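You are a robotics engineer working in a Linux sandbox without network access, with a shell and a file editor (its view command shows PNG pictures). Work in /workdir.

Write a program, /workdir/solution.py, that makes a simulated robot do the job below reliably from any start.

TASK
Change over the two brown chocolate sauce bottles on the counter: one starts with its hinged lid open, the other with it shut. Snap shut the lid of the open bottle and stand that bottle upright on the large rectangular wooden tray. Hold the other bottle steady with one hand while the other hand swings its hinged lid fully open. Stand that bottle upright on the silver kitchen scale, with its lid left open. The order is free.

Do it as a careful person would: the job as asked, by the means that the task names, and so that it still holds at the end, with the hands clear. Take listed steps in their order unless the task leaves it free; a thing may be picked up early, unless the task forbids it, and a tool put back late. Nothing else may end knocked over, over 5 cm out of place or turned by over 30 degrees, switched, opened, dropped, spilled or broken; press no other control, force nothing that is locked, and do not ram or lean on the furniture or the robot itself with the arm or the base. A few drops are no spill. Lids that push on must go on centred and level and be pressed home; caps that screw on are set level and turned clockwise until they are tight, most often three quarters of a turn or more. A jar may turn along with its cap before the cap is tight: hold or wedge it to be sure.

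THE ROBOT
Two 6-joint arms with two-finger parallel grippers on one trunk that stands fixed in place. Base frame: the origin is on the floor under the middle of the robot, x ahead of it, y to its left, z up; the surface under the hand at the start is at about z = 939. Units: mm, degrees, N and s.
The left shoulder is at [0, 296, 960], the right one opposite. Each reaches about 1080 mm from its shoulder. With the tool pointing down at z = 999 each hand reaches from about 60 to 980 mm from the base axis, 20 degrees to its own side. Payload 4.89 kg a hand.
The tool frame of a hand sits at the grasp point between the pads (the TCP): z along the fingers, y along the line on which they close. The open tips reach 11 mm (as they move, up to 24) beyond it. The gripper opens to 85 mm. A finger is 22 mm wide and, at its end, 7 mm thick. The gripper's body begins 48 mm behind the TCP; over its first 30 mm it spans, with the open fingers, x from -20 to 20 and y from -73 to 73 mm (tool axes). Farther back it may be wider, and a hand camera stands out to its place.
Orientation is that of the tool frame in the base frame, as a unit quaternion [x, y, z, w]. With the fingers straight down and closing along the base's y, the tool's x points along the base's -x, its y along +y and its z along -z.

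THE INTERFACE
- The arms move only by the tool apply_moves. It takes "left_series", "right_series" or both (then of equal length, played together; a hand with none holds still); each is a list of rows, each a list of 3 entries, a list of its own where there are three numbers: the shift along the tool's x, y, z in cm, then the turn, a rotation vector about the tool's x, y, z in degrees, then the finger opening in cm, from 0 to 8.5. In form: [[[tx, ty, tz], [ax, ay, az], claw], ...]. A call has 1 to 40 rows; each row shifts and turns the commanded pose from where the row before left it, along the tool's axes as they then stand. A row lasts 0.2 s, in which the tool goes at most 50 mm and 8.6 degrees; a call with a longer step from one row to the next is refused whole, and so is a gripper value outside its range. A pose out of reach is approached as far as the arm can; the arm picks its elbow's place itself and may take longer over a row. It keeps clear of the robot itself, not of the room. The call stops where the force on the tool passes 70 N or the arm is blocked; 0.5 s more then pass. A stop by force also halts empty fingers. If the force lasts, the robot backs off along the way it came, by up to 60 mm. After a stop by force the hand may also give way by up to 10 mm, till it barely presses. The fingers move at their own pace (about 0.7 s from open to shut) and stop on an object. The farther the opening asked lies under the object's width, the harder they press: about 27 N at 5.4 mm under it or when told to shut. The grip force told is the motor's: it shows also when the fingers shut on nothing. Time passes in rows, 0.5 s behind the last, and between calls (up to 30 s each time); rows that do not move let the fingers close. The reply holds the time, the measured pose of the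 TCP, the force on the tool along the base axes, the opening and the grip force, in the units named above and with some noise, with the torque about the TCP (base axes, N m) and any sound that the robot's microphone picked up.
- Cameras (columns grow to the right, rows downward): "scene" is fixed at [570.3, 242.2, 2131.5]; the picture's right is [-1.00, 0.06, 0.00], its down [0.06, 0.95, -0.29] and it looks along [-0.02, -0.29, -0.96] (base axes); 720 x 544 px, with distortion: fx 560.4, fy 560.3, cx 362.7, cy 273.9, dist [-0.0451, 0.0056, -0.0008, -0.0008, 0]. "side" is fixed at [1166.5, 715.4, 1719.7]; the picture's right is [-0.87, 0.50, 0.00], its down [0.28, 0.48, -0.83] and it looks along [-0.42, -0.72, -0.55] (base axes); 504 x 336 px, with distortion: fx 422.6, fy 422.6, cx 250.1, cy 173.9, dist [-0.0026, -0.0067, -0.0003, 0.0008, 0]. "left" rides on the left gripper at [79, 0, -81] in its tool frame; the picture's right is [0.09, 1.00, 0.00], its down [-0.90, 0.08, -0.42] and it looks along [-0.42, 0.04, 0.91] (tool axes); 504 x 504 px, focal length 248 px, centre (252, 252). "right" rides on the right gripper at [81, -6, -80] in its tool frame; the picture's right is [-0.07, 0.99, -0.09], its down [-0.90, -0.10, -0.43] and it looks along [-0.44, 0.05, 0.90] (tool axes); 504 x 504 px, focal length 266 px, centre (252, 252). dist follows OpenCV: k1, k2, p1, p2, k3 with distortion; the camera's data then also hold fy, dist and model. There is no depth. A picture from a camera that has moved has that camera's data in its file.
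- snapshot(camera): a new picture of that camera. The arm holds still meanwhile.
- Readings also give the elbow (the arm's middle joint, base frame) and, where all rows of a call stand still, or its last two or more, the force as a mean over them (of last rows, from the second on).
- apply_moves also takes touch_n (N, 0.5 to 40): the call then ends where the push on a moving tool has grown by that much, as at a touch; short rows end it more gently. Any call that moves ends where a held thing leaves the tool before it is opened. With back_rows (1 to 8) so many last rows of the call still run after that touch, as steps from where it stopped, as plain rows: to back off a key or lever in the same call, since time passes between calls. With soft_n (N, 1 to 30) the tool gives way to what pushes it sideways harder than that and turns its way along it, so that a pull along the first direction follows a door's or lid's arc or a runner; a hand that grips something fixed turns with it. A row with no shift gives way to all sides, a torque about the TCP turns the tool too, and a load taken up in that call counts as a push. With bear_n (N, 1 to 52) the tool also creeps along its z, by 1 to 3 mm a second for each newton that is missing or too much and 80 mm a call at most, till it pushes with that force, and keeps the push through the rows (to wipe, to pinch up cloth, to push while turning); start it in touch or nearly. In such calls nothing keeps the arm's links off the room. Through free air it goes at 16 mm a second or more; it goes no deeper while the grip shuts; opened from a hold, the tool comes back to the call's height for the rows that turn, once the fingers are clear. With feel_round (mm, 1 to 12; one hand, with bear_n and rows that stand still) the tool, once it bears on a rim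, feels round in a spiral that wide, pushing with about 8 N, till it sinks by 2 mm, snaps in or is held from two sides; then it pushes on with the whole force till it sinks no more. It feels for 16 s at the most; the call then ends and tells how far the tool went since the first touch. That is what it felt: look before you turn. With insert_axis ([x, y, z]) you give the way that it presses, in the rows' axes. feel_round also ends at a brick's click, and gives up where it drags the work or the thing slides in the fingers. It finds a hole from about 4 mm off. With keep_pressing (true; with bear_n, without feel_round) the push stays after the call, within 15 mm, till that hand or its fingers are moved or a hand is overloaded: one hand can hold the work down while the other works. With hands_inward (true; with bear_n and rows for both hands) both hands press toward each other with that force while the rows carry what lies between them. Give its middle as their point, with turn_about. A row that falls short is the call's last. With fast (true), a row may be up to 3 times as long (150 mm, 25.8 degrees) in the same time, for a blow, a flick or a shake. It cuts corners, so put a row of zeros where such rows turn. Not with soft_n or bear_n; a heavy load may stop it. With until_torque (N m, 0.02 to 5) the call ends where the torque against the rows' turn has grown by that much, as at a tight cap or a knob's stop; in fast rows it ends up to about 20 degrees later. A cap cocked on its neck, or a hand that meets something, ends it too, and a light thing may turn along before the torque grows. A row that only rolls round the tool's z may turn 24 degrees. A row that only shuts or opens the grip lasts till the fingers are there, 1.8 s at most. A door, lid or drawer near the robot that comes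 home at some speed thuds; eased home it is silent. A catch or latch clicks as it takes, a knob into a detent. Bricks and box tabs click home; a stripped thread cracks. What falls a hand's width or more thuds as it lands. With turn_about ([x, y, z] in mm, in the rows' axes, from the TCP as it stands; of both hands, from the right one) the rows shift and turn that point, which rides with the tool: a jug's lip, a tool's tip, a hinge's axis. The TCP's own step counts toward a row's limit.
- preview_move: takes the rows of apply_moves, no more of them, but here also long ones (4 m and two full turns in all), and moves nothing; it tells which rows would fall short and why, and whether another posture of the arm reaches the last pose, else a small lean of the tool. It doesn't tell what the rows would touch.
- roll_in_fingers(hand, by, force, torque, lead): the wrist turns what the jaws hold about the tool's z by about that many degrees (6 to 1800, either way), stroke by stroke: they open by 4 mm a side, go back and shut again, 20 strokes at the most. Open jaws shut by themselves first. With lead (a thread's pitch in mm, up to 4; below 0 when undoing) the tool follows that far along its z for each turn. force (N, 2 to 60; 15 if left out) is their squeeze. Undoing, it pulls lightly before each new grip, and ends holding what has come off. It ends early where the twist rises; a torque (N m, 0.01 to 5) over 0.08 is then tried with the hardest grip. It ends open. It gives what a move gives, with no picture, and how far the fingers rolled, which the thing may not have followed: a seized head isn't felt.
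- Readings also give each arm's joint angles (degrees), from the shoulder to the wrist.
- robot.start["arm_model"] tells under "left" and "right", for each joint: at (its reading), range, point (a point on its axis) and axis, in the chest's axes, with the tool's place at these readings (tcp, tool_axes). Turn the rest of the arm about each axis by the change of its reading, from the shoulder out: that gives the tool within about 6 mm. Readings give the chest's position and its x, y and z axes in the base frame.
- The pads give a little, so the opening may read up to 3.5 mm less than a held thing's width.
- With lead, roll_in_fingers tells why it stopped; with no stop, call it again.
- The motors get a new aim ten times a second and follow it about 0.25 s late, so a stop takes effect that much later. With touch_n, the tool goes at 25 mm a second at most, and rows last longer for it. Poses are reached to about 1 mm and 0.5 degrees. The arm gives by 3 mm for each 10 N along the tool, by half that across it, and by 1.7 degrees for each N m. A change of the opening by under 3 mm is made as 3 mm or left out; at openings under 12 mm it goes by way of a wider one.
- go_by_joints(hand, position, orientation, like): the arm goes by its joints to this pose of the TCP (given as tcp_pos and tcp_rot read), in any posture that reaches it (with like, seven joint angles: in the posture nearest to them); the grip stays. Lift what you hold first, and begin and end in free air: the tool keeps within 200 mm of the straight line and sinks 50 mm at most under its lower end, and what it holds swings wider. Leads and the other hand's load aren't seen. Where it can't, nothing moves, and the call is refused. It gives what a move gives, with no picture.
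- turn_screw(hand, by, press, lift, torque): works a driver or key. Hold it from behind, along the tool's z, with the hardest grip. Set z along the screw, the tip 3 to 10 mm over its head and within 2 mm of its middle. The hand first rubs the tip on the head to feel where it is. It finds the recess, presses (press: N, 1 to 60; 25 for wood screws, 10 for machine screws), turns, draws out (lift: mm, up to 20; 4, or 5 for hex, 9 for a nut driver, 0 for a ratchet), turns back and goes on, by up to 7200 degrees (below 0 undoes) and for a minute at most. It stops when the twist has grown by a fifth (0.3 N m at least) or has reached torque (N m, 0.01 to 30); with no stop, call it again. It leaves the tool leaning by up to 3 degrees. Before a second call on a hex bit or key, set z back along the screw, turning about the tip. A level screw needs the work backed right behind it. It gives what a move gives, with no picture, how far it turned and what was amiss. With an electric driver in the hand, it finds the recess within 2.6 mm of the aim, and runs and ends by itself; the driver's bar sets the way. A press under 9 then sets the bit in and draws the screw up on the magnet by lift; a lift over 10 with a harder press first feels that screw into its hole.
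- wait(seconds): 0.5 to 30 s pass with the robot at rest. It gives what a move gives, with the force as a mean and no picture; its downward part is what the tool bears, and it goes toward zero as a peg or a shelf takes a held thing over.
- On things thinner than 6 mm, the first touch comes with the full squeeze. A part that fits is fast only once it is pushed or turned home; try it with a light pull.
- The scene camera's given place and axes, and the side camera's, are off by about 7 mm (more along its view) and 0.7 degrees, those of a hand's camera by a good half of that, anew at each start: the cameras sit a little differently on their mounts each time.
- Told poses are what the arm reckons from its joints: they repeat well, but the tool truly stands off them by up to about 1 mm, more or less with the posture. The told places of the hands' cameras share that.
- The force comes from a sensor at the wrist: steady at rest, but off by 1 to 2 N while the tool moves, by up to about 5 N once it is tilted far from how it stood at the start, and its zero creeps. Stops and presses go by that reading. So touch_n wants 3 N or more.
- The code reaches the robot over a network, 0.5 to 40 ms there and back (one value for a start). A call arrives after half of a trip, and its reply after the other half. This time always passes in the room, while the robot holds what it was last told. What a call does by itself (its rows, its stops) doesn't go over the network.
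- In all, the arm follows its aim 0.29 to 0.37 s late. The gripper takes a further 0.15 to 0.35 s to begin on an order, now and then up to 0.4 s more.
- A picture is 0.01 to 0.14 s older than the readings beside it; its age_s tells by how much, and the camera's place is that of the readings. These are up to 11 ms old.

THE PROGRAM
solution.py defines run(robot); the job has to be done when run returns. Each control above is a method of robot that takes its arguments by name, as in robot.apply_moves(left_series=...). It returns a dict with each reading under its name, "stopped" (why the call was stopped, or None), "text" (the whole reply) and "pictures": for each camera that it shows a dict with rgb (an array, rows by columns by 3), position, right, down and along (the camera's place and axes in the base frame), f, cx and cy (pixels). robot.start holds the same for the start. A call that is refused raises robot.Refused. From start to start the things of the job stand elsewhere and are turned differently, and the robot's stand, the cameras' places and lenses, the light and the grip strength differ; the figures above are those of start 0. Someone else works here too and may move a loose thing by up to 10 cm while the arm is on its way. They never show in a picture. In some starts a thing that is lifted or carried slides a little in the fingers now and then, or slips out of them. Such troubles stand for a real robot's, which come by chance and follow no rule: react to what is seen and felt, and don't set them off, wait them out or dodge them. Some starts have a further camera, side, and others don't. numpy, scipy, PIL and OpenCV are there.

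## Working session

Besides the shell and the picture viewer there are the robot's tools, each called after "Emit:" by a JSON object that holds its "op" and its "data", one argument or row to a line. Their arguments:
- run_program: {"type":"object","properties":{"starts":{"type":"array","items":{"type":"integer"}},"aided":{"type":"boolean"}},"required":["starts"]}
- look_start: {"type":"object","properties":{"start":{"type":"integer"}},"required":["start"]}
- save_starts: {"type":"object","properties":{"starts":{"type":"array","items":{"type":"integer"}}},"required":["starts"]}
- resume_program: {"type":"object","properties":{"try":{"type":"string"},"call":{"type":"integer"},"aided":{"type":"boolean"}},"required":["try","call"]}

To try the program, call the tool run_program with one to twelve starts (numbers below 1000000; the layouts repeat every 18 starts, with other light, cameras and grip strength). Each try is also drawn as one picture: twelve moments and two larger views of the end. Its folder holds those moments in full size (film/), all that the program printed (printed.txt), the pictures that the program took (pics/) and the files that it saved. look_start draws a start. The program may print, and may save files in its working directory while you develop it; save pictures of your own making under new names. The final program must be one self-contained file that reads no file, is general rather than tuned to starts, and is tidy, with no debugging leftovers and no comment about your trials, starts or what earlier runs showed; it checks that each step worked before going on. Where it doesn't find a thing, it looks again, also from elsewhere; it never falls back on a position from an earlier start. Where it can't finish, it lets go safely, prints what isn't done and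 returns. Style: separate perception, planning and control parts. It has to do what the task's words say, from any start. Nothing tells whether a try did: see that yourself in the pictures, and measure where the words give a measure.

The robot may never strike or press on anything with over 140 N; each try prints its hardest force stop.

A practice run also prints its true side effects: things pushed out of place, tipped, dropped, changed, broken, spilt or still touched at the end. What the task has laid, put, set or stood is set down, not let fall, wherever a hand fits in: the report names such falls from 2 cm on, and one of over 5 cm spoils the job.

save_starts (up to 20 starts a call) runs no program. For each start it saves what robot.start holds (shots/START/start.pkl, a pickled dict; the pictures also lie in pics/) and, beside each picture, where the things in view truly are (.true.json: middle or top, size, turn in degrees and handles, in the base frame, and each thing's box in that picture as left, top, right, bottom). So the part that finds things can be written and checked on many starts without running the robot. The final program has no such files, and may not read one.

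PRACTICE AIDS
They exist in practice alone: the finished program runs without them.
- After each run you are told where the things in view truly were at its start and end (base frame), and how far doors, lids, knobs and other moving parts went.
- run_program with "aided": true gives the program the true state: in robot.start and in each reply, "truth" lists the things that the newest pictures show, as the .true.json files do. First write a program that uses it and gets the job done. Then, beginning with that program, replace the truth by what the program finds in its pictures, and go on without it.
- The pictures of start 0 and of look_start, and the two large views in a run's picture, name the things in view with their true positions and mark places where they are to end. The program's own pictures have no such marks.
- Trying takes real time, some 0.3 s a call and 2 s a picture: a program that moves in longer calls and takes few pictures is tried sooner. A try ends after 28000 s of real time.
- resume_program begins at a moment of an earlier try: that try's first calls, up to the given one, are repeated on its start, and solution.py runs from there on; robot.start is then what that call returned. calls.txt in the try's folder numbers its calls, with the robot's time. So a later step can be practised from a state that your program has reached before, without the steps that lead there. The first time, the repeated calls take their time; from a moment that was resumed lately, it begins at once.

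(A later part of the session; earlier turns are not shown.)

View /workdir/v/scene0.png

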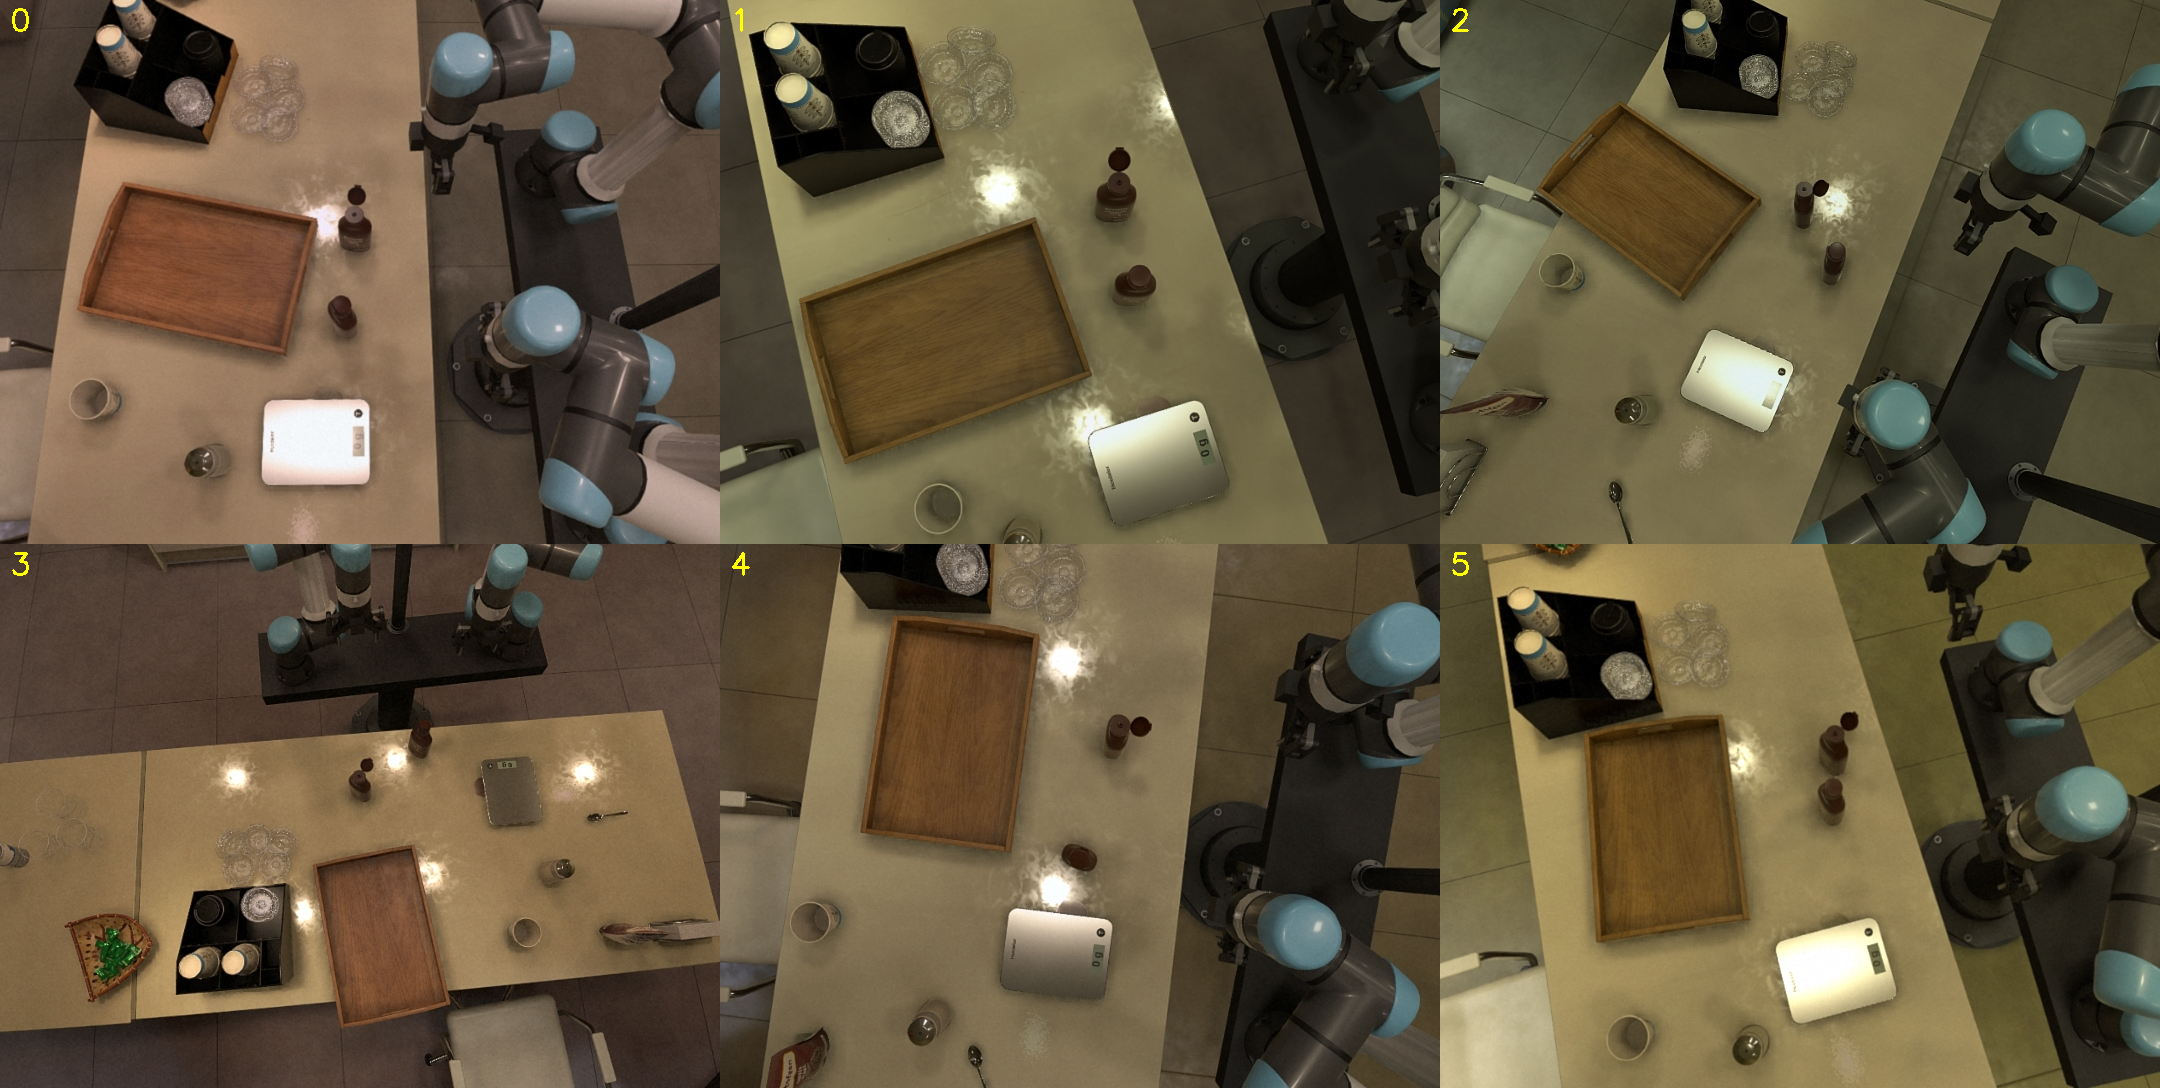

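View /workdir/v/scene1.png

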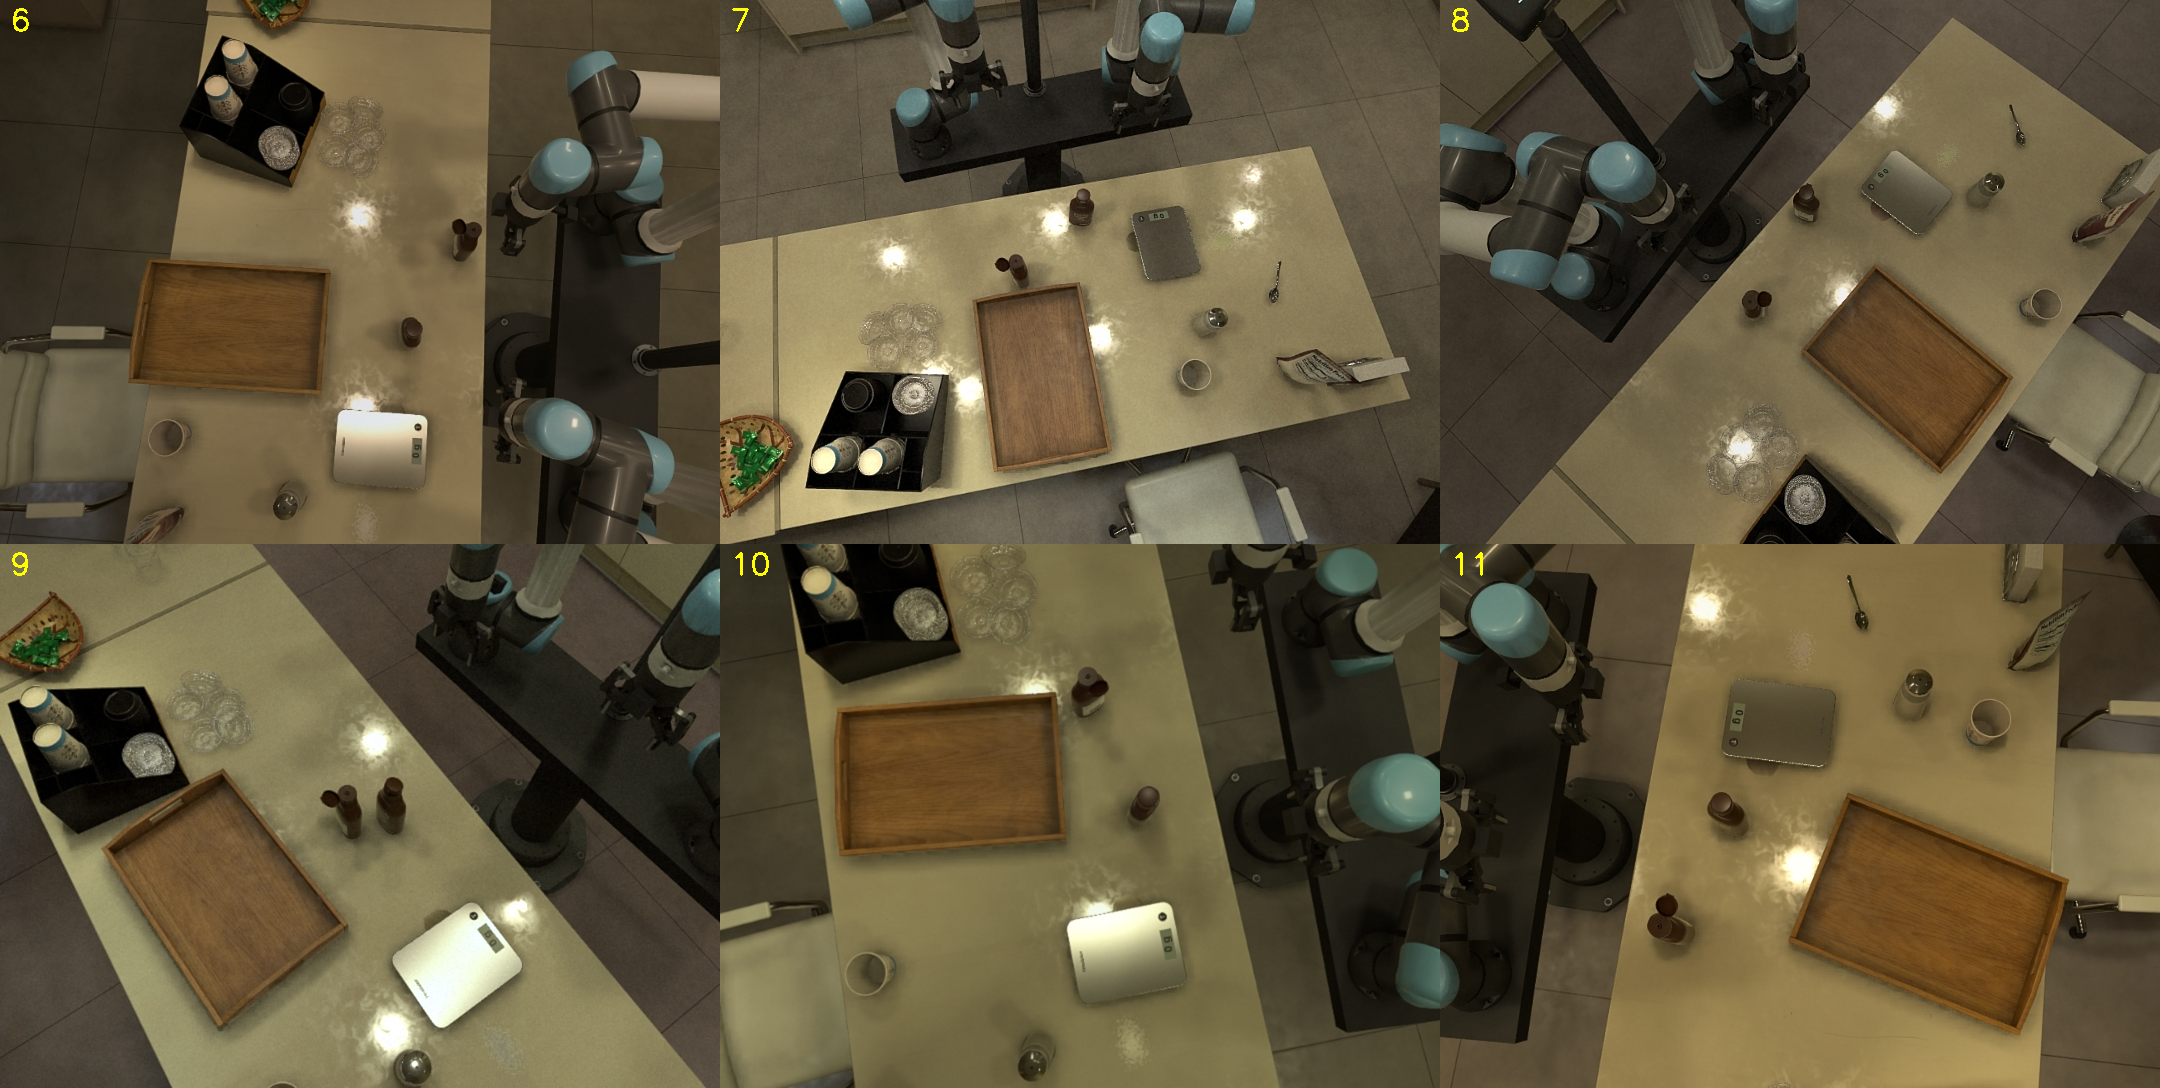

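View /workdir/v/scene2.png

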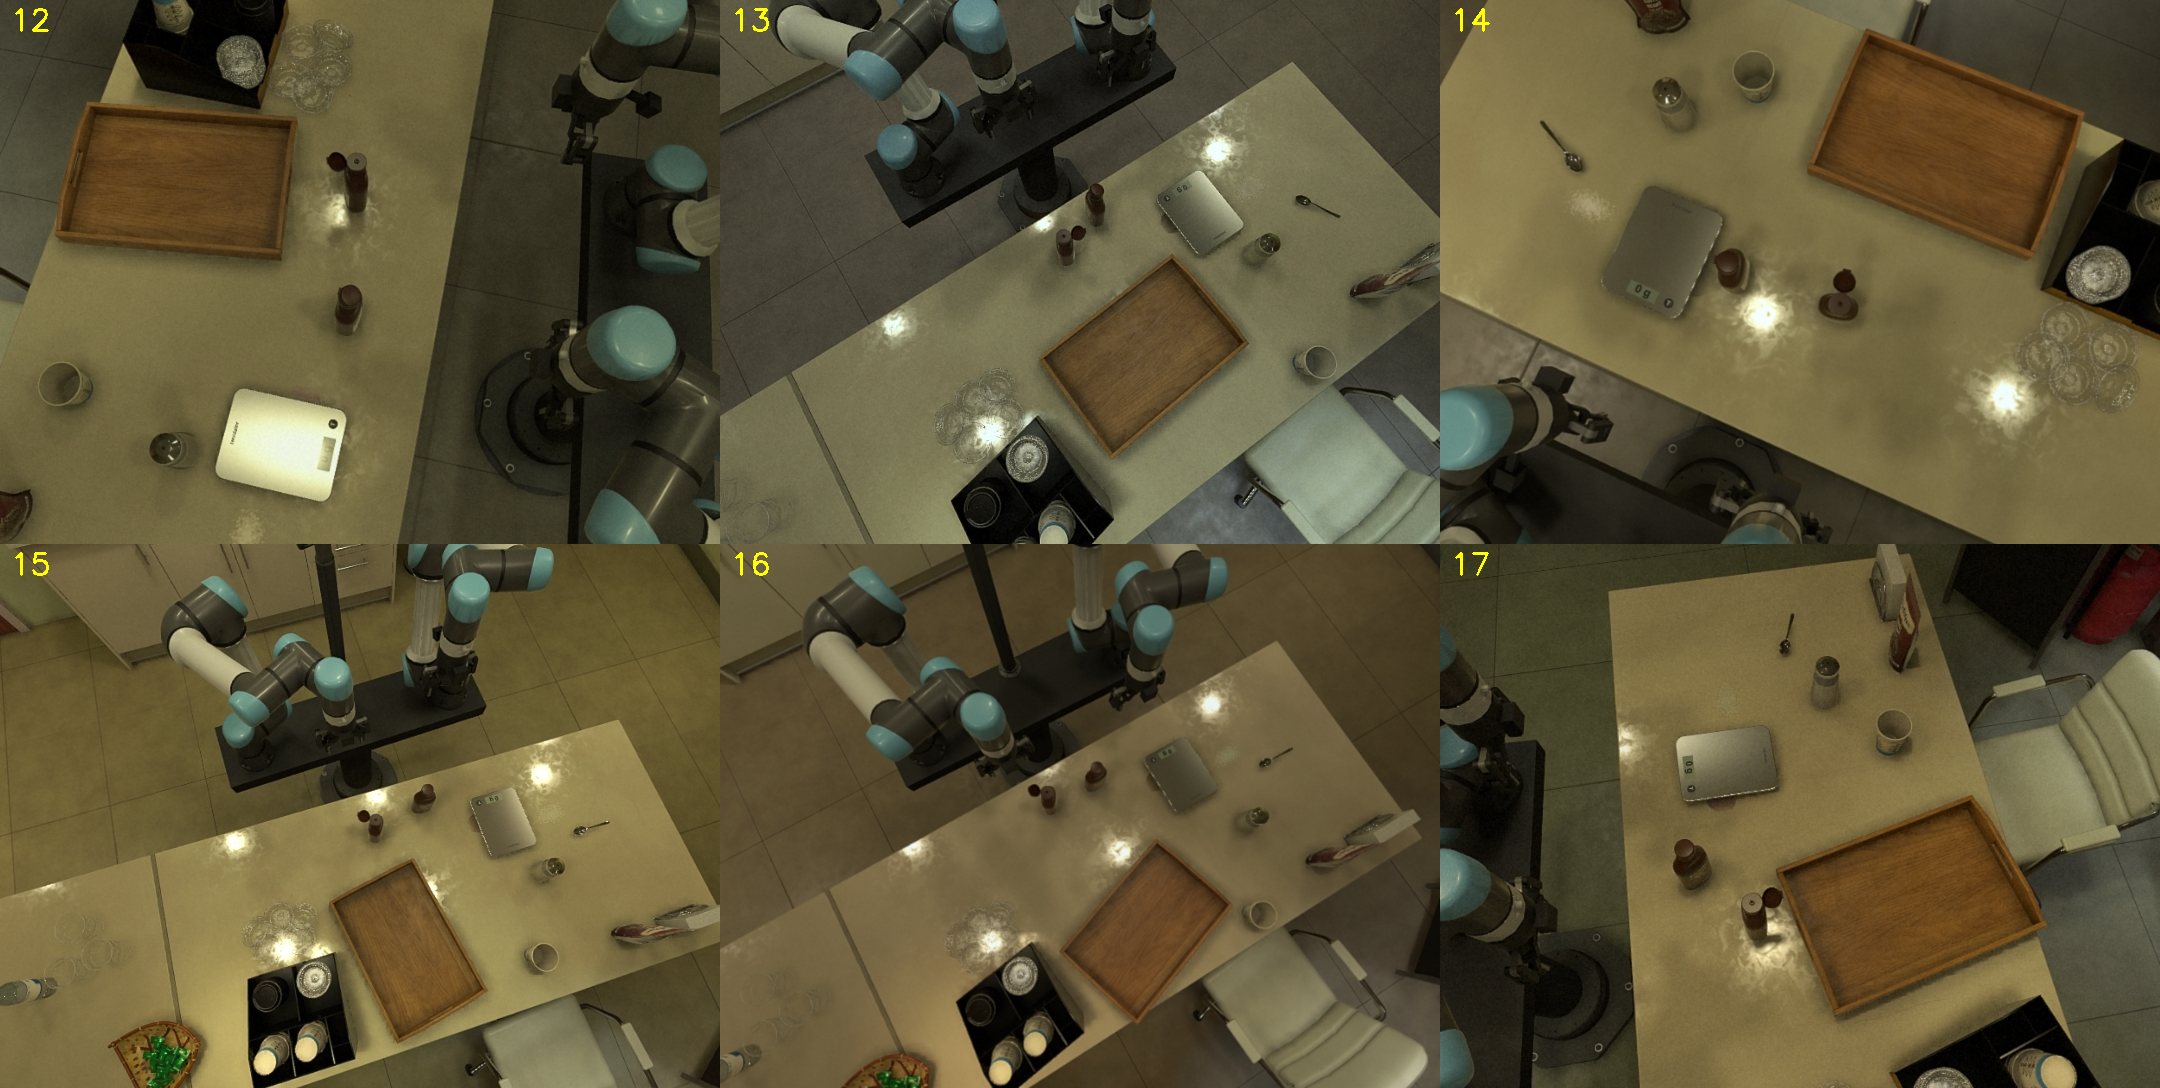

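```bash
cd /workdir; python3 -c "
import json,pickle
for i in range(18):
    t=json.load(open(f'shots/{i}/pics/000_scene.true.json'))['things']
    s=pickle.load(open(f'shots/{i}/start.pkl','rb'))
    print('==',i, s['left_tcp_pos'], s['right_tcp_pos'], s['pictures']['scene']['position'], list(s['pictures']))
    for o in sorted(t,key=lambda o:o['name']):
        if 'tare' in o['name']: continue
        print('  ',o['name'][:30].ljust(30),{k:v for k,v in o.items() if k not in ('name','box','moves','tilt')})
"
```

```text
== 0 [368.4, 122.9, 1256.0] [422.4, -217.5, 1256.5] [ 570.3  242.2 2131.5] ['scene', 'right', 'left', 'side']
   chocolate sauce bottle         {'centre': [569.0, -197.0, 1022.0], 'size': [72.0, 46.0, 166.0], 'yaw': 169.0, 'foot_top_z': [939.0, 1105.0]}
   chocolate sauce bottle         {'centre': [603.0, -9.0, 1022.0], 'size': [72.0, 46.0, 166.0], 'yaw': 121.0, 'foot_top_z': [939.0, 1105.0]}
   chocolate sauce bottle flip li {'centre': [602.0, -10.0, 1116.0], 'handles': [[619.0, 1.0, 1119.0]], 'axis': [0.52, -0.85, 0.0], 'pivot': [587.0, -19.0, 1106.0], 'now': 18.0, 'shut_open': [0.0, 150.0]}
   kitchen scale                  {'centre': [670.0, 234.0, 948.0], 'size': [170.0, 220.0, 18.0], 'yaw': -93.0, 'foot_top_z': [939.0, 957.0]}
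   kitchen scale pan              {'top': [688.0, 233.0, 957.0], 'size': [146.0, 140.0], 'yaw': -93.0}
   second chocolate sauce bottle  {'centre': [561.0, -233.0, 1115.0], 'handles': [[558.0, -247.0, 1130.0]], 'axis': [0.98, -0.2, 0.0], 'pivot': [565.0, -215.0, 1106.0], 'now': 143.4, 'shut_open': [0.0, 150.0]}
   wooden tray                    {'centre': [913.0, -154.0, 970.0], 'size': [460.0, 310.0, 62.0], 'yaw': 165.0, 'foot_top_z': [939.0, 1001.0], 'handles': [[1130.0, -211.0, 995.0], [696.0, -97.0, 995.0]]}
== 1 [356.7, 154.2, 1302.1] [348.7, -170.4, 1301.1] [ 805.2  240.5 2170.4] ['scene', 'right', 'left', 'side']
   chocolate sauce bottle         {'centre': [651.0, -112.0, 1023.0], 'size': [72.0, 46.0, 166.0], 'yaw': 169.0, 'foot_top_z': [940.0, 1107.0]}
   chocolate sauce bottle         {'centre': [655.0, 53.0, 1023.0], 'size': [72.0, 46.0, 166.0], 'yaw': 169.0, 'foot_top_z': [940.0, 1107.0]}
   chocolate sauce bottle flip li {'centre': [655.0, 53.0, 1111.0], 'handles': [[659.0, 73.0, 1108.0]], 'axis': [0.98, -0.19, 0.0], 'pivot': [651.0, 34.0, 1108.0], 'now': -0.0, 'shut_open': [0.0, 150.0]}
   kitchen scale pan              {'top': [692.0, 360.0, 958.0], 'size': [146.0, 140.0], 'yaw': -85.0}
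   second chocolate sauce bottle  {'centre': [644.0, -148.0, 1118.0], 'handles': [[641.0, -161.0, 1133.0]], 'axis': [0.98, -0.2, 0.0], 'pivot': [647.0, -131.0, 1108.0], 'now': 140.4, 'shut_open': [0.0, 150.0]}
   wooden tray                    {'centre': [1007.0, 65.0, 971.0], 'size': [460.0, 310.0, 62.0], 'yaw': -172.0, 'foot_top_z': [940.0, 1002.0], 'handles': [[1229.0, 95.0, 996.0], [784.0, 34.0, 996.0]]}
== 2 [382.9, 61.4, 1265.0] [371.5, -294.4, 1340.0] [ 478.6  109.5 2159.9] ['scene', 'right', 'left', 'side']
   chocolate sauce bottle         {'centre': [696.0, -302.0, 1030.0], 'size': [72.0, 46.0, 166.0], 'yaw': 113.0, 'foot_top_z': [947.0, 1113.0]}
   chocolate sauce bottle         {'centre': [567.0, -208.0, 1030.0], 'size': [72.0, 46.0, 166.0], 'yaw': 104.0, 'foot_top_z': [947.0, 1113.0]}
   chocolate sauce bottle flip li {'centre': [567.0, -208.0, 1118.0], 'handles': [[587.0, -203.0, 1115.0]], 'axis': [0.24, -0.97, 0.0], 'pivot': [549.0, -213.0, 1114.0], 'now': -0.0, 'shut_open': [0.0, 150.0]}
   kitchen scale                  {'centre': [637.0, 124.0, 956.0], 'size': [170.0, 220.0, 18.0], 'yaw': -84.0, 'foot_top_z': [947.0, 965.0]}
   kitchen scale pan              {'top': [655.0, 126.0, 965.0], 'size': [146.0, 140.0], 'yaw': -84.0}
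   second chocolate sauce bottle  {'centre': [663.0, -316.0, 1124.0], 'handles': [[650.0, -322.0, 1139.0]], 'axis': [0.39, -0.92, 0.0], 'pivot': [679.0, -310.0, 1114.0], 'now': 141.3, 'shut_open': [0.0, 150.0]}
   wooden tray                    {'centre': [1052.0, -156.0, 978.0], 'size': [460.0, 310.0, 62.0], 'yaw': -8.0, 'foot_top_z': [947.0, 1009.0], 'handles': [[830.0, -127.0, 1003.0], [1275.0, -186.0, 1003.0]]}
== 3 [367.7, 123.6, 1257.7] [336.2, -193.0, 1308.4] [1040.  -241.4 2233.8] ['scene', 'right', 'left', 'side']
   chocolate sauce bottle         {'centre': [634.0, -228.0, 1024.0], 'size': [72.0, 46.0, 166.0], 'yaw': 45.0, 'foot_top_z': [940.0, 1107.0]}
   chocolate sauce bottle         {'centre': [509.0, -23.0, 1024.0], 'size': [72.0, 46.0, 166.0], 'yaw': 42.0, 'foot_top_z': [940.0, 1107.0]}
   chocolate sauce bottle flip li {'centre': [506.0, -21.0, 1120.0], 'handles': [[520.0, -36.0, 1126.0]], 'axis': [-0.74, -0.67, 0.0], 'pivot': [496.0, -9.0, 1108.0], 'now': 27.4, 'shut_open': [0.0, 150.0]}
   kitchen scale pan              {'top': [706.0, 246.0, 958.0], 'size': [146.0, 140.0], 'yaw': -92.0}
   second chocolate sauce bottle  {'centre': [607.0, -202.0, 1115.0], 'handles': [[596.0, -190.0, 1128.0]], 'axis': [-0.71, -0.71, 0.0], 'pivot': [620.0, -215.0, 1108.0], 'now': 150.0, 'shut_open': [0.0, 150.0]}
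   wooden tray                    {'centre': [1067.0, -226.0, 971.0], 'size': [460.0, 310.0, 62.0], 'yaw': 4.0, 'foot_top_z': [940.0, 1002.0], 'handles': [[843.0, -242.0, 996.0], [1291.0, -209.0, 996.0]]}
== 4 [365.8, 129.6, 1278.1] [348.6, -169.8, 1343.0] [ 625.7  111.2 2177.8] ['scene', 'right', 'left', 'side']
   chocolate sauce bottle         {'centre': [579.0, -160.0, 1019.0], 'size': [72.0, 46.0, 166.0], 'yaw': 93.0, 'foot_top_z': [936.0, 1102.0]}
   chocolate sauce bottle         {'centre': [602.0, 96.0, 1019.0], 'size': [72.0, 46.0, 166.0], 'yaw': -11.0, 'foot_top_z': [936.0, 1102.0]}
   chocolate sauce bottle flip li {'centre': [603.0, 98.0, 1114.0], 'handles': [[599.0, 78.0, 1118.0]], 'axis': [-0.98, 0.19, 0.0], 'pivot': [606.0, 115.0, 1103.0], 'now': 22.1, 'shut_open': [0.0, 150.0]}
   kitchen scale                  {'centre': [606.0, 300.0, 945.0], 'size': [170.0, 220.0, 18.0], 'yaw': -85.0, 'foot_top_z': [936.0, 954.0]}
   kitchen scale pan              {'top': [624.0, 301.0, 954.0], 'size': [146.0, 140.0], 'yaw': -85.0}
   second chocolate sauce bottle  {'centre': [542.0, -162.0, 1110.0], 'handles': [[526.0, -163.0, 1123.0]], 'axis': [0.06, -1.0, 0.0], 'pivot': [560.0, -161.0, 1103.0], 'now': 150.0, 'shut_open': [0.0, 150.0]}
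   wooden tray                    {'centre': [916.0, -103.0, 967.0], 'size': [460.0, 310.0, 62.0], 'yaw': 95.0, 'foot_top_z': [936.0, 998.0], 'handles': [[934.0, -326.0, 992.0], [898.0, 121.0, 992.0]]}
== 5 [378.8, 84.2, 1324.7] [358.2, -310.8, 1367.6] [ 687.6  191.2 2162.5] ['scene', 'right', 'left', 'side']
   chocolate sauce bottle         {'centre': [543.0, -248.0, 1022.0], 'size': [72.0, 46.0, 166.0], 'yaw': 115.0, 'foot_top_z': [938.0, 1105.0]}
   chocolate sauce bottle         {'centre': [572.0, -136.0, 1022.0], 'size': [72.0, 46.0, 166.0], 'yaw': 106.0, 'foot_top_z': [938.0, 1105.0]}
   chocolate sauce bottle flip li {'centre': [573.0, -136.0, 1109.0], 'handles': [[592.0, -130.0, 1106.0]], 'axis': [0.28, -0.96, 0.0], 'pivot': [554.0, -141.0, 1106.0], 'now': -0.0, 'shut_open': [0.0, 150.0]}
   kitchen scale pan              {'top': [651.0, 199.0, 956.0], 'size': [146.0, 140.0], 'yaw': -87.0}
   second chocolate sauce bottle  {'centre': [511.0, -263.0, 1116.0], 'handles': [[498.0, -269.0, 1132.0]], 'axis': [0.42, -0.91, 0.0], 'pivot': [526.0, -256.0, 1106.0], 'now': 138.9, 'shut_open': [0.0, 150.0]}
   wooden tray                    {'centre': [930.0, -174.0, 969.0], 'size': [460.0, 310.0, 62.0], 'yaw': 87.0, 'foot_top_z': [938.0, 1000.0], 'handles': [[919.0, -398.0, 994.0], [941.0, 50.0, 994.0]]}
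== 6 [425.3, 209.7, 1255.3] [445.1, -163.9, 1255.3] [ 692.   200.2 2215.4] ['scene', 'right', 'left', 'side']
   chocolate sauce bottle         {'centre': [483.0, -200.0, 1021.0], 'size': [72.0, 46.0, 166.0], 'yaw': -86.0, 'foot_top_z': [938.0, 1105.0]}
   chocolate sauce bottle         {'centre': [592.0, 50.0, 1021.0], 'size': [72.0, 46.0, 166.0], 'yaw': 103.0, 'foot_top_z': [938.0, 1105.0]}
   chocolate sauce bottle flip li {'centre': [593.0, 50.0, 1109.0], 'handles': [[613.0, 55.0, 1106.0]], 'axis': [0.22, -0.97, 0.0], 'pivot': [574.0, 46.0, 1106.0], 'now': -0.0, 'shut_open': [0.0, 150.0]}
   kitchen scale                  {'centre': [622.0, 325.0, 947.0], 'size': [170.0, 220.0, 18.0], 'yaw': -86.0, 'foot_top_z': [938.0, 956.0]}
   kitchen scale pan              {'top': [640.0, 326.0, 956.0], 'size': [146.0, 140.0], 'yaw': -86.0}
   second chocolate sauce bottle  {'centre': [520.0, -198.0, 1114.0], 'handles': [[535.0, -197.0, 1128.0]], 'axis': [-0.07, 1.0, 0.0], 'pivot': [502.0, -199.0, 1106.0], 'now': 145.9, 'shut_open': [0.0, 150.0]}
   wooden tray                    {'centre': [1025.0, 88.0, 969.0], 'size': [460.0, 310.0, 62.0], 'yaw': 5.0, 'foot_top_z': [938.0, 1000.0], 'handles': [[802.0, 69.0, 994.0], [1249.0, 106.0, 994.0]]}
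== 7 [445.6, 163.7, 1251.6] [331.2, -201.6, 1315.9] [1024.4 -172.9 2157.6] ['scene', 'right', 'left', 'side']
   chocolate sauce bottle         {'centre': [675.0, -201.0, 1018.0], 'size': [72.0, 46.0, 166.0], 'yaw': -171.0, 'foot_top_z': [935.0, 1101.0]}
   chocolate sauce bottle         {'centre': [535.0, 15.0, 1018.0], 'size': [72.0, 46.0, 166.0], 'yaw': 70.0, 'foot_top_z': [935.0, 1101.0]}
   chocolate sauce bottle flip li {'centre': [535.0, 15.0, 1105.0], 'handles': [[555.0, 8.0, 1102.0]], 'axis': [-0.34, -0.94, 0.0], 'pivot': [517.0, 22.0, 1102.0], 'now': -0.0, 'shut_open': [0.0, 150.0]}
   kitchen scale                  {'centre': [671.0, 246.0, 944.0], 'size': [170.0, 220.0, 18.0], 'yaw': -93.0, 'foot_top_z': [935.0, 953.0]}
   kitchen scale pan              {'top': [689.0, 246.0, 953.0], 'size': [146.0, 140.0], 'yaw': -93.0}
   second chocolate sauce bottle  {'centre': [681.0, -237.0, 1111.0], 'handles': [[683.0, -252.0, 1126.0]], 'axis': [0.99, 0.16, 0.0], 'pivot': [678.0, -220.0, 1102.0], 'now': 143.0, 'shut_open': [0.0, 150.0]}
   wooden tray                    {'centre': [959.0, -208.0, 966.0], 'size': [460.0, 310.0, 62.0], 'yaw': 177.0, 'foot_top_z': [935.0, 997.0], 'handles': [[1183.0, -222.0, 990.0], [735.0, -194.0, 990.0]]}
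== 8 [356.1, 153.5, 1338.8] [344.9, -177.7, 1331.6] [ 682.3 -237.3 2168.7] ['scene', 'right', 'left', 'side']
   chocolate sauce bottle         {'centre': [509.0, -204.0, 1030.0], 'size': [72.0, 46.0, 166.0], 'yaw': -50.0, 'foot_top_z': [947.0, 1113.0]}
   chocolate sauce bottle         {'centre': [465.0, 96.0, 1030.0], 'size': [72.0, 46.0, 166.0], 'yaw': -167.0, 'foot_top_z': [947.0, 1113.0]}
   chocolate sauce bottle flip li {'centre': [465.0, 94.0, 1125.0], 'handles': [[461.0, 113.0, 1130.0]], 'axis': [0.98, 0.22, 0.0], 'pivot': [469.0, 77.0, 1115.0], 'now': 22.1, 'shut_open': [0.0, 150.0]}
   kitchen scale pan              {'top': [682.0, 310.0, 965.0], 'size': [146.0, 140.0], 'yaw': -95.0}
   second chocolate sauce bottle  {'centre': [537.0, -181.0, 1123.0], 'handles': [[549.0, -171.0, 1137.0]], 'axis': [-0.65, 0.76, 0.0], 'pivot': [523.0, -192.0, 1115.0], 'now': 145.5, 'shut_open': [0.0, 150.0]}
   wooden tray                    {'centre': [919.0, -99.0, 978.0], 'size': [460.0, 310.0, 62.0], 'yaw': -6.0, 'foot_top_z': [947.0, 1009.0], 'handles': [[696.0, -76.0, 1003.0], [1142.0, -122.0, 1003.0]]}
== 9 [364.4, 133.4, 1313.5] [426.8, -207.3, 1254.3] [1044.4  248.9 2125.3] ['scene', 'right', 'left', 'side']
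   chocolate sauce bottle         {'centre': [743.0, -156.0, 1020.0], 'size': [72.0, 46.0, 166.0], 'yaw': -102.0, 'foot_top_z': [937.0, 1103.0]}
   chocolate sauce bottle         {'centre': [666.0, -105.0, 1020.0], 'size': [72.0, 46.0, 166.0], 'yaw': 87.0, 'foot_top_z': [937.0, 1103.0]}
   chocolate sauce bottle flip li {'centre': [664.0, -105.0, 1115.0], 'handles': [[685.0, -106.0, 1119.0]], 'axis': [-0.06, -1.0, 0.0], 'pivot': [647.0, -104.0, 1105.0], 'now': 20.7, 'shut_open': [0.0, 150.0]}
   kitchen scale pan              {'top': [787.0, 217.0, 955.0], 'size': [146.0, 140.0], 'yaw': -96.0}
   second chocolate sauce bottle  {'centre': [779.0, -163.0, 1111.0], 'handles': [[795.0, -167.0, 1125.0]], 'axis': [0.21, 0.98, 0.0], 'pivot': [761.0, -160.0, 1105.0], 'now': 150.0, 'shut_open': [0.0, 150.0]}
   wooden tray                    {'centre': [1042.0, -208.0, 968.0], 'size': [460.0, 310.0, 62.0], 'yaw': -91.0, 'foot_top_z': [937.0, 999.0], 'handles': [[1046.0, 16.0, 993.0], [1038.0, -433.0, 993.0]]}
== 10 [368.7, 121.8, 1325.5] [399.4, -256.2, 1290.1] [ 680.   183.9 2191. ] ['scene', 'right', 'left', 'side']
   chocolate sauce bottle         {'centre': [639.0, -228.0, 1030.0], 'size': [72.0, 46.0, 166.0], 'yaw': 29.0, 'foot_top_z': [947.0, 1114.0]}
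   chocolate sauce bottle         {'centre': [561.0, 17.0, 1030.0], 'size': [72.0, 46.0, 166.0], 'yaw': -130.0, 'foot_top_z': [947.0, 1114.0]}
   chocolate sauce bottle flip li {'centre': [562.0, 17.0, 1122.0], 'handles': [[546.0, 30.0, 1123.0]], 'axis': [0.65, 0.76, 0.0], 'pivot': [576.0, 5.0, 1115.0], 'now': 11.5, 'shut_open': [0.0, 150.0]}
   kitchen scale pan              {'top': [651.0, 300.0, 965.0], 'size': [146.0, 140.0], 'yaw': -87.0}
   second chocolate sauce bottle  {'centre': [622.0, -196.0, 1124.0], 'handles': [[615.0, -184.0, 1139.0]], 'axis': [-0.88, -0.48, 0.0], 'pivot': [630.0, -211.0, 1115.0], 'now': 141.8, 'shut_open': [0.0, 150.0]}
   wooden tray                    {'centre': [944.0, -110.0, 978.0], 'size': [460.0, 310.0, 62.0], 'yaw': 177.0, 'foot_top_z': [947.0, 1009.0], 'handles': [[1168.0, -123.0, 1003.0], [720.0, -97.0, 1003.0]]}
== 11 [387.0, 27.1, 1260.7] [317.7, -222.2, 1342.7] [ 756.6 -334.3 2209.4] ['scene', 'right', 'left', 'side']
   chocolate sauce bottle         {'centre': [510.0, -296.0, 1027.0], 'size': [72.0, 46.0, 166.0], 'yaw': -18.0, 'foot_top_z': [944.0, 1110.0]}
   chocolate sauce bottle         {'centre': [594.0, -75.0, 1027.0], 'size': [72.0, 46.0, 166.0], 'yaw': -21.0, 'foot_top_z': [944.0, 1110.0]}
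   chocolate sauce bottle flip li {'centre': [594.0, -76.0, 1114.0], 'handles': [[587.0, -95.0, 1111.0]], 'axis': [-0.93, 0.36, 0.0], 'pivot': [601.0, -58.0, 1111.0], 'now': -0.0, 'shut_open': [0.0, 150.0]}
   kitchen scale                  {'centre': [673.0, 138.0, 953.0], 'size': [170.0, 220.0, 18.0], 'yaw': -93.0, 'foot_top_z': [944.0, 962.0]}
   kitchen scale pan              {'top': [691.0, 137.0, 962.0], 'size': [146.0, 140.0], 'yaw': -93.0}
   second chocolate sauce bottle  {'centre': [521.0, -260.0, 1118.0], 'handles': [[526.0, -244.0, 1131.0]], 'axis': [-0.95, 0.31, 0.0], 'pivot': [516.0, -278.0, 1111.0], 'now': 150.0, 'shut_open': [0.0, 150.0]}
   wooden tray                    {'centre': [992.0, -224.0, 975.0], 'size': [460.0, 310.0, 62.0], 'yaw': 162.0, 'foot_top_z': [944.0, 1006.0], 'handles': [[1206.0, -293.0, 999.0], [779.0, -156.0, 999.0]]}
== 12 [377.0, 93.4, 1255.0] [378.9, -285.7, 1299.9] [ 655.6  262.9 2176.8] ['scene', 'right', 'left', 'side']
   chocolate sauce bottle         {'centre': [710.0, -286.0, 1021.0], 'size': [72.0, 46.0, 166.0], 'yaw': -73.0, 'foot_top_z': [938.0, 1104.0]}
   chocolate sauce bottle         {'centre': [686.0, -26.0, 1021.0], 'size': [72.0, 46.0, 166.0], 'yaw': 81.0, 'foot_top_z': [938.0, 1104.0]}
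   chocolate sauce bottle flip li {'centre': [684.0, -26.0, 1115.0], 'handles': [[704.0, -29.0, 1119.0]], 'axis': [-0.16, -0.99, 0.0], 'pivot': [668.0, -23.0, 1105.0], 'now': 20.8, 'shut_open': [0.0, 150.0]}
   kitchen scale pan              {'top': [792.0, 229.0, 956.0], 'size': [146.0, 140.0], 'yaw': -94.0}
   second chocolate sauce bottle  {'centre': [745.0, -275.0, 1112.0], 'handles': [[761.0, -270.0, 1125.0]], 'axis': [-0.3, 0.95, 0.0], 'pivot': [728.0, -280.0, 1105.0], 'now': 150.0, 'shut_open': [0.0, 150.0]}
   wooden tray                    {'centre': [1077.0, -266.0, 969.0], 'size': [460.0, 310.0, 62.0], 'yaw': -177.0, 'foot_top_z': [938.0, 1000.0], 'handles': [[1301.0, -253.0, 993.0], [853.0, -279.0, 993.0]]}
== 13 [361.0, 141.8, 1262.6] [354.2, -158.5, 1290.9] [ 892.5 -309.2 2125.4] ['scene', 'right', 'left', 'side']
   chocolate sauce bottle         {'centre': [584.0, -173.0, 1028.0], 'size': [72.0, 46.0, 166.0], 'yaw': -26.0, 'foot_top_z': [945.0, 1111.0]}
   chocolate sauce bottle         {'centre': [529.0, -41.0, 1028.0], 'size': [72.0, 46.0, 166.0], 'yaw': -9.0, 'foot_top_z': [945.0, 1111.0]}
   chocolate sauce bottle flip li {'centre': [530.0, -39.0, 1124.0], 'handles': [[526.0, -59.0, 1129.0]], 'axis': [-0.99, 0.16, 0.0], 'pivot': [532.0, -23.0, 1113.0], 'now': 24.0, 'shut_open': [0.0, 150.0]}
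   kitchen scale pan              {'top': [706.0, 220.0, 963.0], 'size': [146.0, 140.0], 'yaw': -89.0}
   second chocolate sauce bottle  {'centre': [600.0, -139.0, 1119.0], 'handles': [[607.0, -124.0, 1133.0]], 'axis': [-0.9, 0.43, 0.0], 'pivot': [592.0, -156.0, 1113.0], 'now': 150.0, 'shut_open': [0.0, 150.0]}
   wooden tray                    {'centre': [926.0, -145.0, 976.0], 'size': [460.0, 310.0, 62.0], 'yaw': 95.0, 'foot_top_z': [945.0, 1007.0], 'handles': [[946.0, -369.0, 1001.0], [906.0, 79.0, 1001.0]]}
== 14 [354.6, 157.6, 1284.4] [359.2, -147.0, 1338.5] [ 539.2 -126.  2169.9] ['scene', 'right', 'left', 'side']
   chocolate sauce bottle         {'centre': [647.0, -124.0, 1022.0], 'size': [72.0, 46.0, 166.0], 'yaw': -78.0, 'foot_top_z': [939.0, 1105.0]}
   chocolate sauce bottle         {'centre': [635.0, 77.0, 1022.0], 'size': [72.0, 46.0, 166.0], 'yaw': -165.0, 'foot_top_z': [939.0, 1105.0]}
   chocolate sauce bottle flip li {'centre': [636.0, 76.0, 1117.0], 'handles': [[630.0, 95.0, 1121.0]], 'axis': [0.96, 0.26, 0.0], 'pivot': [640.0, 59.0, 1107.0], 'now': 20.2, 'shut_open': [0.0, 150.0]}
   kitchen scale                  {'centre': [620.0, 228.0, 948.0], 'size': [170.0, 220.0, 18.0], 'yaw': -90.0, 'foot_top_z': [939.0, 957.0]}
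   kitchen scale pan              {'top': [638.0, 228.0, 957.0], 'size': [146.0, 140.0], 'yaw': -90.0}
   second chocolate sauce bottle  {'centre': [684.0, -116.0, 1113.0], 'handles': [[700.0, -113.0, 1127.0]], 'axis': [-0.2, 0.98, 0.0], 'pivot': [666.0, -120.0, 1107.0], 'now': 150.0, 'shut_open': [0.0, 150.0]}
   wooden tray                    {'centre': [1033.0, -190.0, 970.0], 'size': [460.0, 310.0, 62.0], 'yaw': 91.0, 'foot_top_z': [939.0, 1001.0], 'handles': [[1038.0, -415.0, 995.0], [1028.0, 34.0, 995.0]]}
== 15 [339.9, 189.0, 1325.5] [372.6, -107.9, 1253.5] [ 874.5 -190.3 2190.3] ['scene', 'right', 'left', 'side']
   chocolate sauce bottle         {'centre': [565.0, -84.0, 1020.0], 'size': [72.0, 46.0, 166.0], 'yaw': 149.0, 'foot_top_z': [936.0, 1103.0]}
   chocolate sauce bottle         {'centre': [529.0, 98.0, 1020.0], 'size': [72.0, 46.0, 166.0], 'yaw': 80.0, 'foot_top_z': [936.0, 1103.0]}
   chocolate sauce bottle flip li {'centre': [529.0, 98.0, 1107.0], 'handles': [[550.0, 94.0, 1104.0]], 'axis': [-0.17, -0.99, 0.0], 'pivot': [510.0, 101.0, 1104.0], 'now': -0.0, 'shut_open': [0.0, 150.0]}
   kitchen scale pan              {'top': [691.0, 340.0, 954.0], 'size': [146.0, 140.0], 'yaw': -92.0}
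   second chocolate sauce bottle  {'centre': [545.0, -116.0, 1111.0], 'handles': [[537.0, -130.0, 1124.0]], 'axis': [0.86, -0.52, 0.0], 'pivot': [555.0, -100.0, 1104.0], 'now': 150.0, 'shut_open': [0.0, 150.0]}
   wooden tray                    {'centre': [944.0, -118.0, 967.0], 'size': [460.0, 310.0, 62.0], 'yaw': 8.0, 'foot_top_z': [936.0, 998.0], 'handles': [[722.0, -151.0, 992.0], [1166.0, -86.0, 992.0]]}
== 16 [435.0, 190.0, 1253.3] [439.6, -180.0, 1254.0] [ 809.3 -174.6 2221.4] ['scene', 'right', 'left', 'side']
   chocolate sauce bottle         {'centre': [507.0, -120.0, 1020.0], 'size': [72.0, 46.0, 166.0], 'yaw': 151.0, 'foot_top_z': [936.0, 1103.0]}
   chocolate sauce bottle         {'centre': [513.0, 44.0, 1020.0], 'size': [72.0, 46.0, 166.0], 'yaw': 95.0, 'foot_top_z': [936.0, 1103.0]}
   chocolate sauce bottle flip li {'centre': [514.0, 44.0, 1107.0], 'handles': [[534.0, 46.0, 1104.0]], 'axis': [0.09, -1.0, 0.0], 'pivot': [494.0, 42.0, 1104.0], 'now': -0.0, 'shut_open': [0.0, 150.0]}
   kitchen scale                  {'centre': [623.0, 311.0, 945.0], 'size': [170.0, 220.0, 18.0], 'yaw': -88.0, 'foot_top_z': [936.0, 954.0]}
   kitchen scale pan              {'top': [641.0, 311.0, 954.0], 'size': [146.0, 140.0], 'yaw': -88.0}
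   second chocolate sauce bottle  {'centre': [489.0, -151.0, 1114.0], 'handles': [[483.0, -163.0, 1129.0]], 'axis': [0.87, -0.49, 0.0], 'pivot': [498.0, -136.0, 1104.0], 'now': 140.2, 'shut_open': [0.0, 150.0]}
   wooden tray                    {'centre': [997.0, -39.0, 967.0], 'size': [460.0, 310.0, 62.0], 'yaw': -70.0, 'foot_top_z': [936.0, 998.0], 'handles': [[920.0, 172.0, 992.0], [1074.0, -250.0, 992.0]]}
== 17 [340.1, 187.7, 1321.3] [375.4, -96.6, 1261.6] [ 716.2 -315.1 2136.6] ['scene', 'right', 'left', 'side']
   chocolate sauce bottle         {'centre': [693.0, -39.0, 1028.0], 'size': [72.0, 46.0, 166.0], 'yaw': -87.0, 'foot_top_z': [945.0, 1111.0]}
   chocolate sauce bottle         {'centre': [578.0, 77.0, 1028.0], 'size': [72.0, 46.0, 166.0], 'yaw': 36.0, 'foot_top_z': [945.0, 1111.0]}
   chocolate sauce bottle flip li {'centre': [578.0, 77.0, 1116.0], 'handles': [[590.0, 60.0, 1113.0]], 'axis': [-0.81, -0.59, 0.0], 'pivot': [567.0, 92.0, 1112.0], 'now': -0.0, 'shut_open': [0.0, 150.0]}
   kitchen scale pan              {'top': [682.0, 336.0, 963.0], 'size': [146.0, 140.0], 'yaw': -87.0}
   second chocolate sauce bottle  {'centre': [730.0, -37.0, 1119.0], 'handles': [[746.0, -36.0, 1132.0]], 'axis': [-0.06, 1.0, 0.0], 'pivot': [712.0, -38.0, 1112.0], 'now': 150.0, 'shut_open': [0.0, 150.0]}
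   wooden tray                    {'centre': [1007.0, -32.0, 976.0], 'size': [460.0, 310.0, 62.0], 'yaw': -165.0, 'foot_top_z': [945.0, 1007.0], 'handles': [[1224.0, 26.0, 1001.0], [790.0, -89.0, 1001.0]]}
```

```bash
mkdir -p /workdir/dev && cd /workdir/dev && cat > base.py <<'EOF'
import numpy as np, cv2, pickle
from scipy.spatial.transform import Rotation as Rot
UP = np.array([0., 0., 1.])
def unit(v):
    v = np.asarray(v, float); return v / np.linalg.norm(v)
def heading(deg):
    return np.array([np.cos(np.radians(deg)), np.sin(np.radians(deg)), 0.])
def tool_frame(az, pitch, roll=0.):
    """fingers along azimuth az, pitch deg below level; roll 0: camera underneath"""
    p = np.radians(pitch)
    z = heading(az) * np.cos(p) - UP * np.sin(p)
    y = heading(az + 90)
    R = np.column_stack([np.cross(y, z), y, z])
    return R @ Rot.from_euler('z', roll, degrees=True).as_matrix()
class Rig:
    def __init__(s, robot):
        s.robot = robot; s.last = robot.start
        s.claw = {h: min(85., robot.start[h + '_grip_width']) for h in ('left', 'right')}
        for h in s.claw:
            if robot.start[h + '_gripper_force'] > 5: s.claw[h] = 0.
        s.shots = []
    def pose(s, h):
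        return np.array(s.last[h + '_tcp_pos'], float), Rot.from_quat(s.last[h + '_tcp_rot']).as_matrix()
    def rows(s, h, way, step=45., turn=8., claw=None):
        p, R = s.pose(h); rows = []
        if claw is not None: s.claw[h] = claw
        for q, Q in way:
            q = p if q is None else np.asarray(q, float); Q = R if Q is None else Q
            rv = Rot.from_matrix(R.T @ Q).as_rotvec(degrees=True)
            n = max(1, int(np.ceil(max(np.linalg.norm(q - p) / step, np.linalg.norm(rv) / turn))))
            d = (q - p) / n; dR = Rot.from_rotvec(rv / n, degrees=True).as_matrix()
            for i in range(n):
                rows.append([(R.T @ d / 10).tolist(), (rv / n).tolist(), s.claw[h] / 10]); R = R @ dR
            p = q
        return rows
    def move(s, h, way, step=45., turn=8., claw=None, still=0, tag='', **kw):
        rows = s.rows(h, way, step, turn, claw) + [[[0, 0, 0], [0, 0, 0], s.claw[h] / 10]] * still
        for i in range(0, len(rows), 40):
            s.last = s.robot.apply_moves(**{h + '_series': rows[i:i + 40]}, **kw)
            if s.last['stopped']: break
        s.show(h, tag)
        return s.last
    def show(s, h, tag=''):
        l = s.last
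        extra = [x for x in l['text'].split('\n') if not x.startswith(('left_', 'right_', 'chest', 'time'))]
        print(tag, h, l['time'], l[h + '_tcp_pos'], 'F', l[h + '_ft_force'], 'T', l[h + '_torque'], 'w', l[h + '_grip_width'], l[h + '_gripper_force'], l['stopped'], extra)
    def grip(s, h, w, tag='grip'):
        s.claw[h] = w
        s.last = s.robot.apply_moves(**{h + '_series': [[[0, 0, 0], [0, 0, 0], w / 10]] * 3})
        s.show(h, tag)
    def snap(s, cam):
        r = s.robot.snapshot(camera=cam)
        s.shots.append(dict(cam=cam, pic=r['pictures'][cam], truth=r.get('truth'), read={k: v for k, v in s.last.items() if k not in ('pictures', 'truth')}))
        return r
    def dump(s):
        pickle.dump(s.shots, open('shots.pkl', 'wb'))
def true_bottles(truth):
    out = {}
    bs = [t for t in truth if t['name'] == 'chocolate sauce bottle']
    for t in truth:
        if 'flip lid' in t['name'] and bs:
            b = min(bs, key=lambda b: np.linalg.norm(np.subtract(b['centre'][:2], t['pivot'][:2])))
            out['open' if t['name'].startswith('second') else 'shut'] = dict(c=np.array(b['centre']), yaw=b['yaw'], z=b['foot_top_z'][0], lid=t['now'], pivot=np.array(t['pivot']), tilt=b['tilt'])
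    return out
EOF
cat > e1.py <<'EOF'
def run(robot):
    r = Rig(robot)
    B = true_bottles(robot.start['truth']); print(B)
    for h, k, azs in (('right', 'open', (-11, 35, 79)), ('left', 'shut', (-11, -56, -101))):
        b = B[k]; top = np.array([b['c'][0], b['c'][1], b['z'] + 166])
        home = r.pose(h)
        R = tool_frame(0, 90)
        r.move(h, [(top + [0, 0, 120], R)]); print(r.last['text'], list(r.last['pictures'])); print(r.snap(h)['text'])
        r.move(h, [(top + [30, 0, 45], R)]); r.snap(h)
        for az in azs[:2]:
            R = tool_frame(az, 40)
            r.move(h, [(top + [0, 0, 90] - heading(az) * 50, R), (top + [0, 0, 5] - heading(az) * 50, R)]); r.snap(h)
            print(r.last[h + '_joint angles'])
            if az == -11:
                r.move(h, [(top + [0, 0, 5] - heading(az) * (40 if k == 'open' else 0), R)]); r.snap(h)
            r.move(h, [(top + [0, 0, 5] - heading(az) * 70, R), (top + [0, 0, -45] - heading(az) * 70, R)]); r.snap(h)
            r.move(h, [(top + [0, 0, 90] - heading(az) * 70, R)])
        r.snap('scene'); r.snap('side')
        r.move(h, [home])
    r.dump()
EOF
cat base.py e1.py > ../solution.py
```

```text
(no output)
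```

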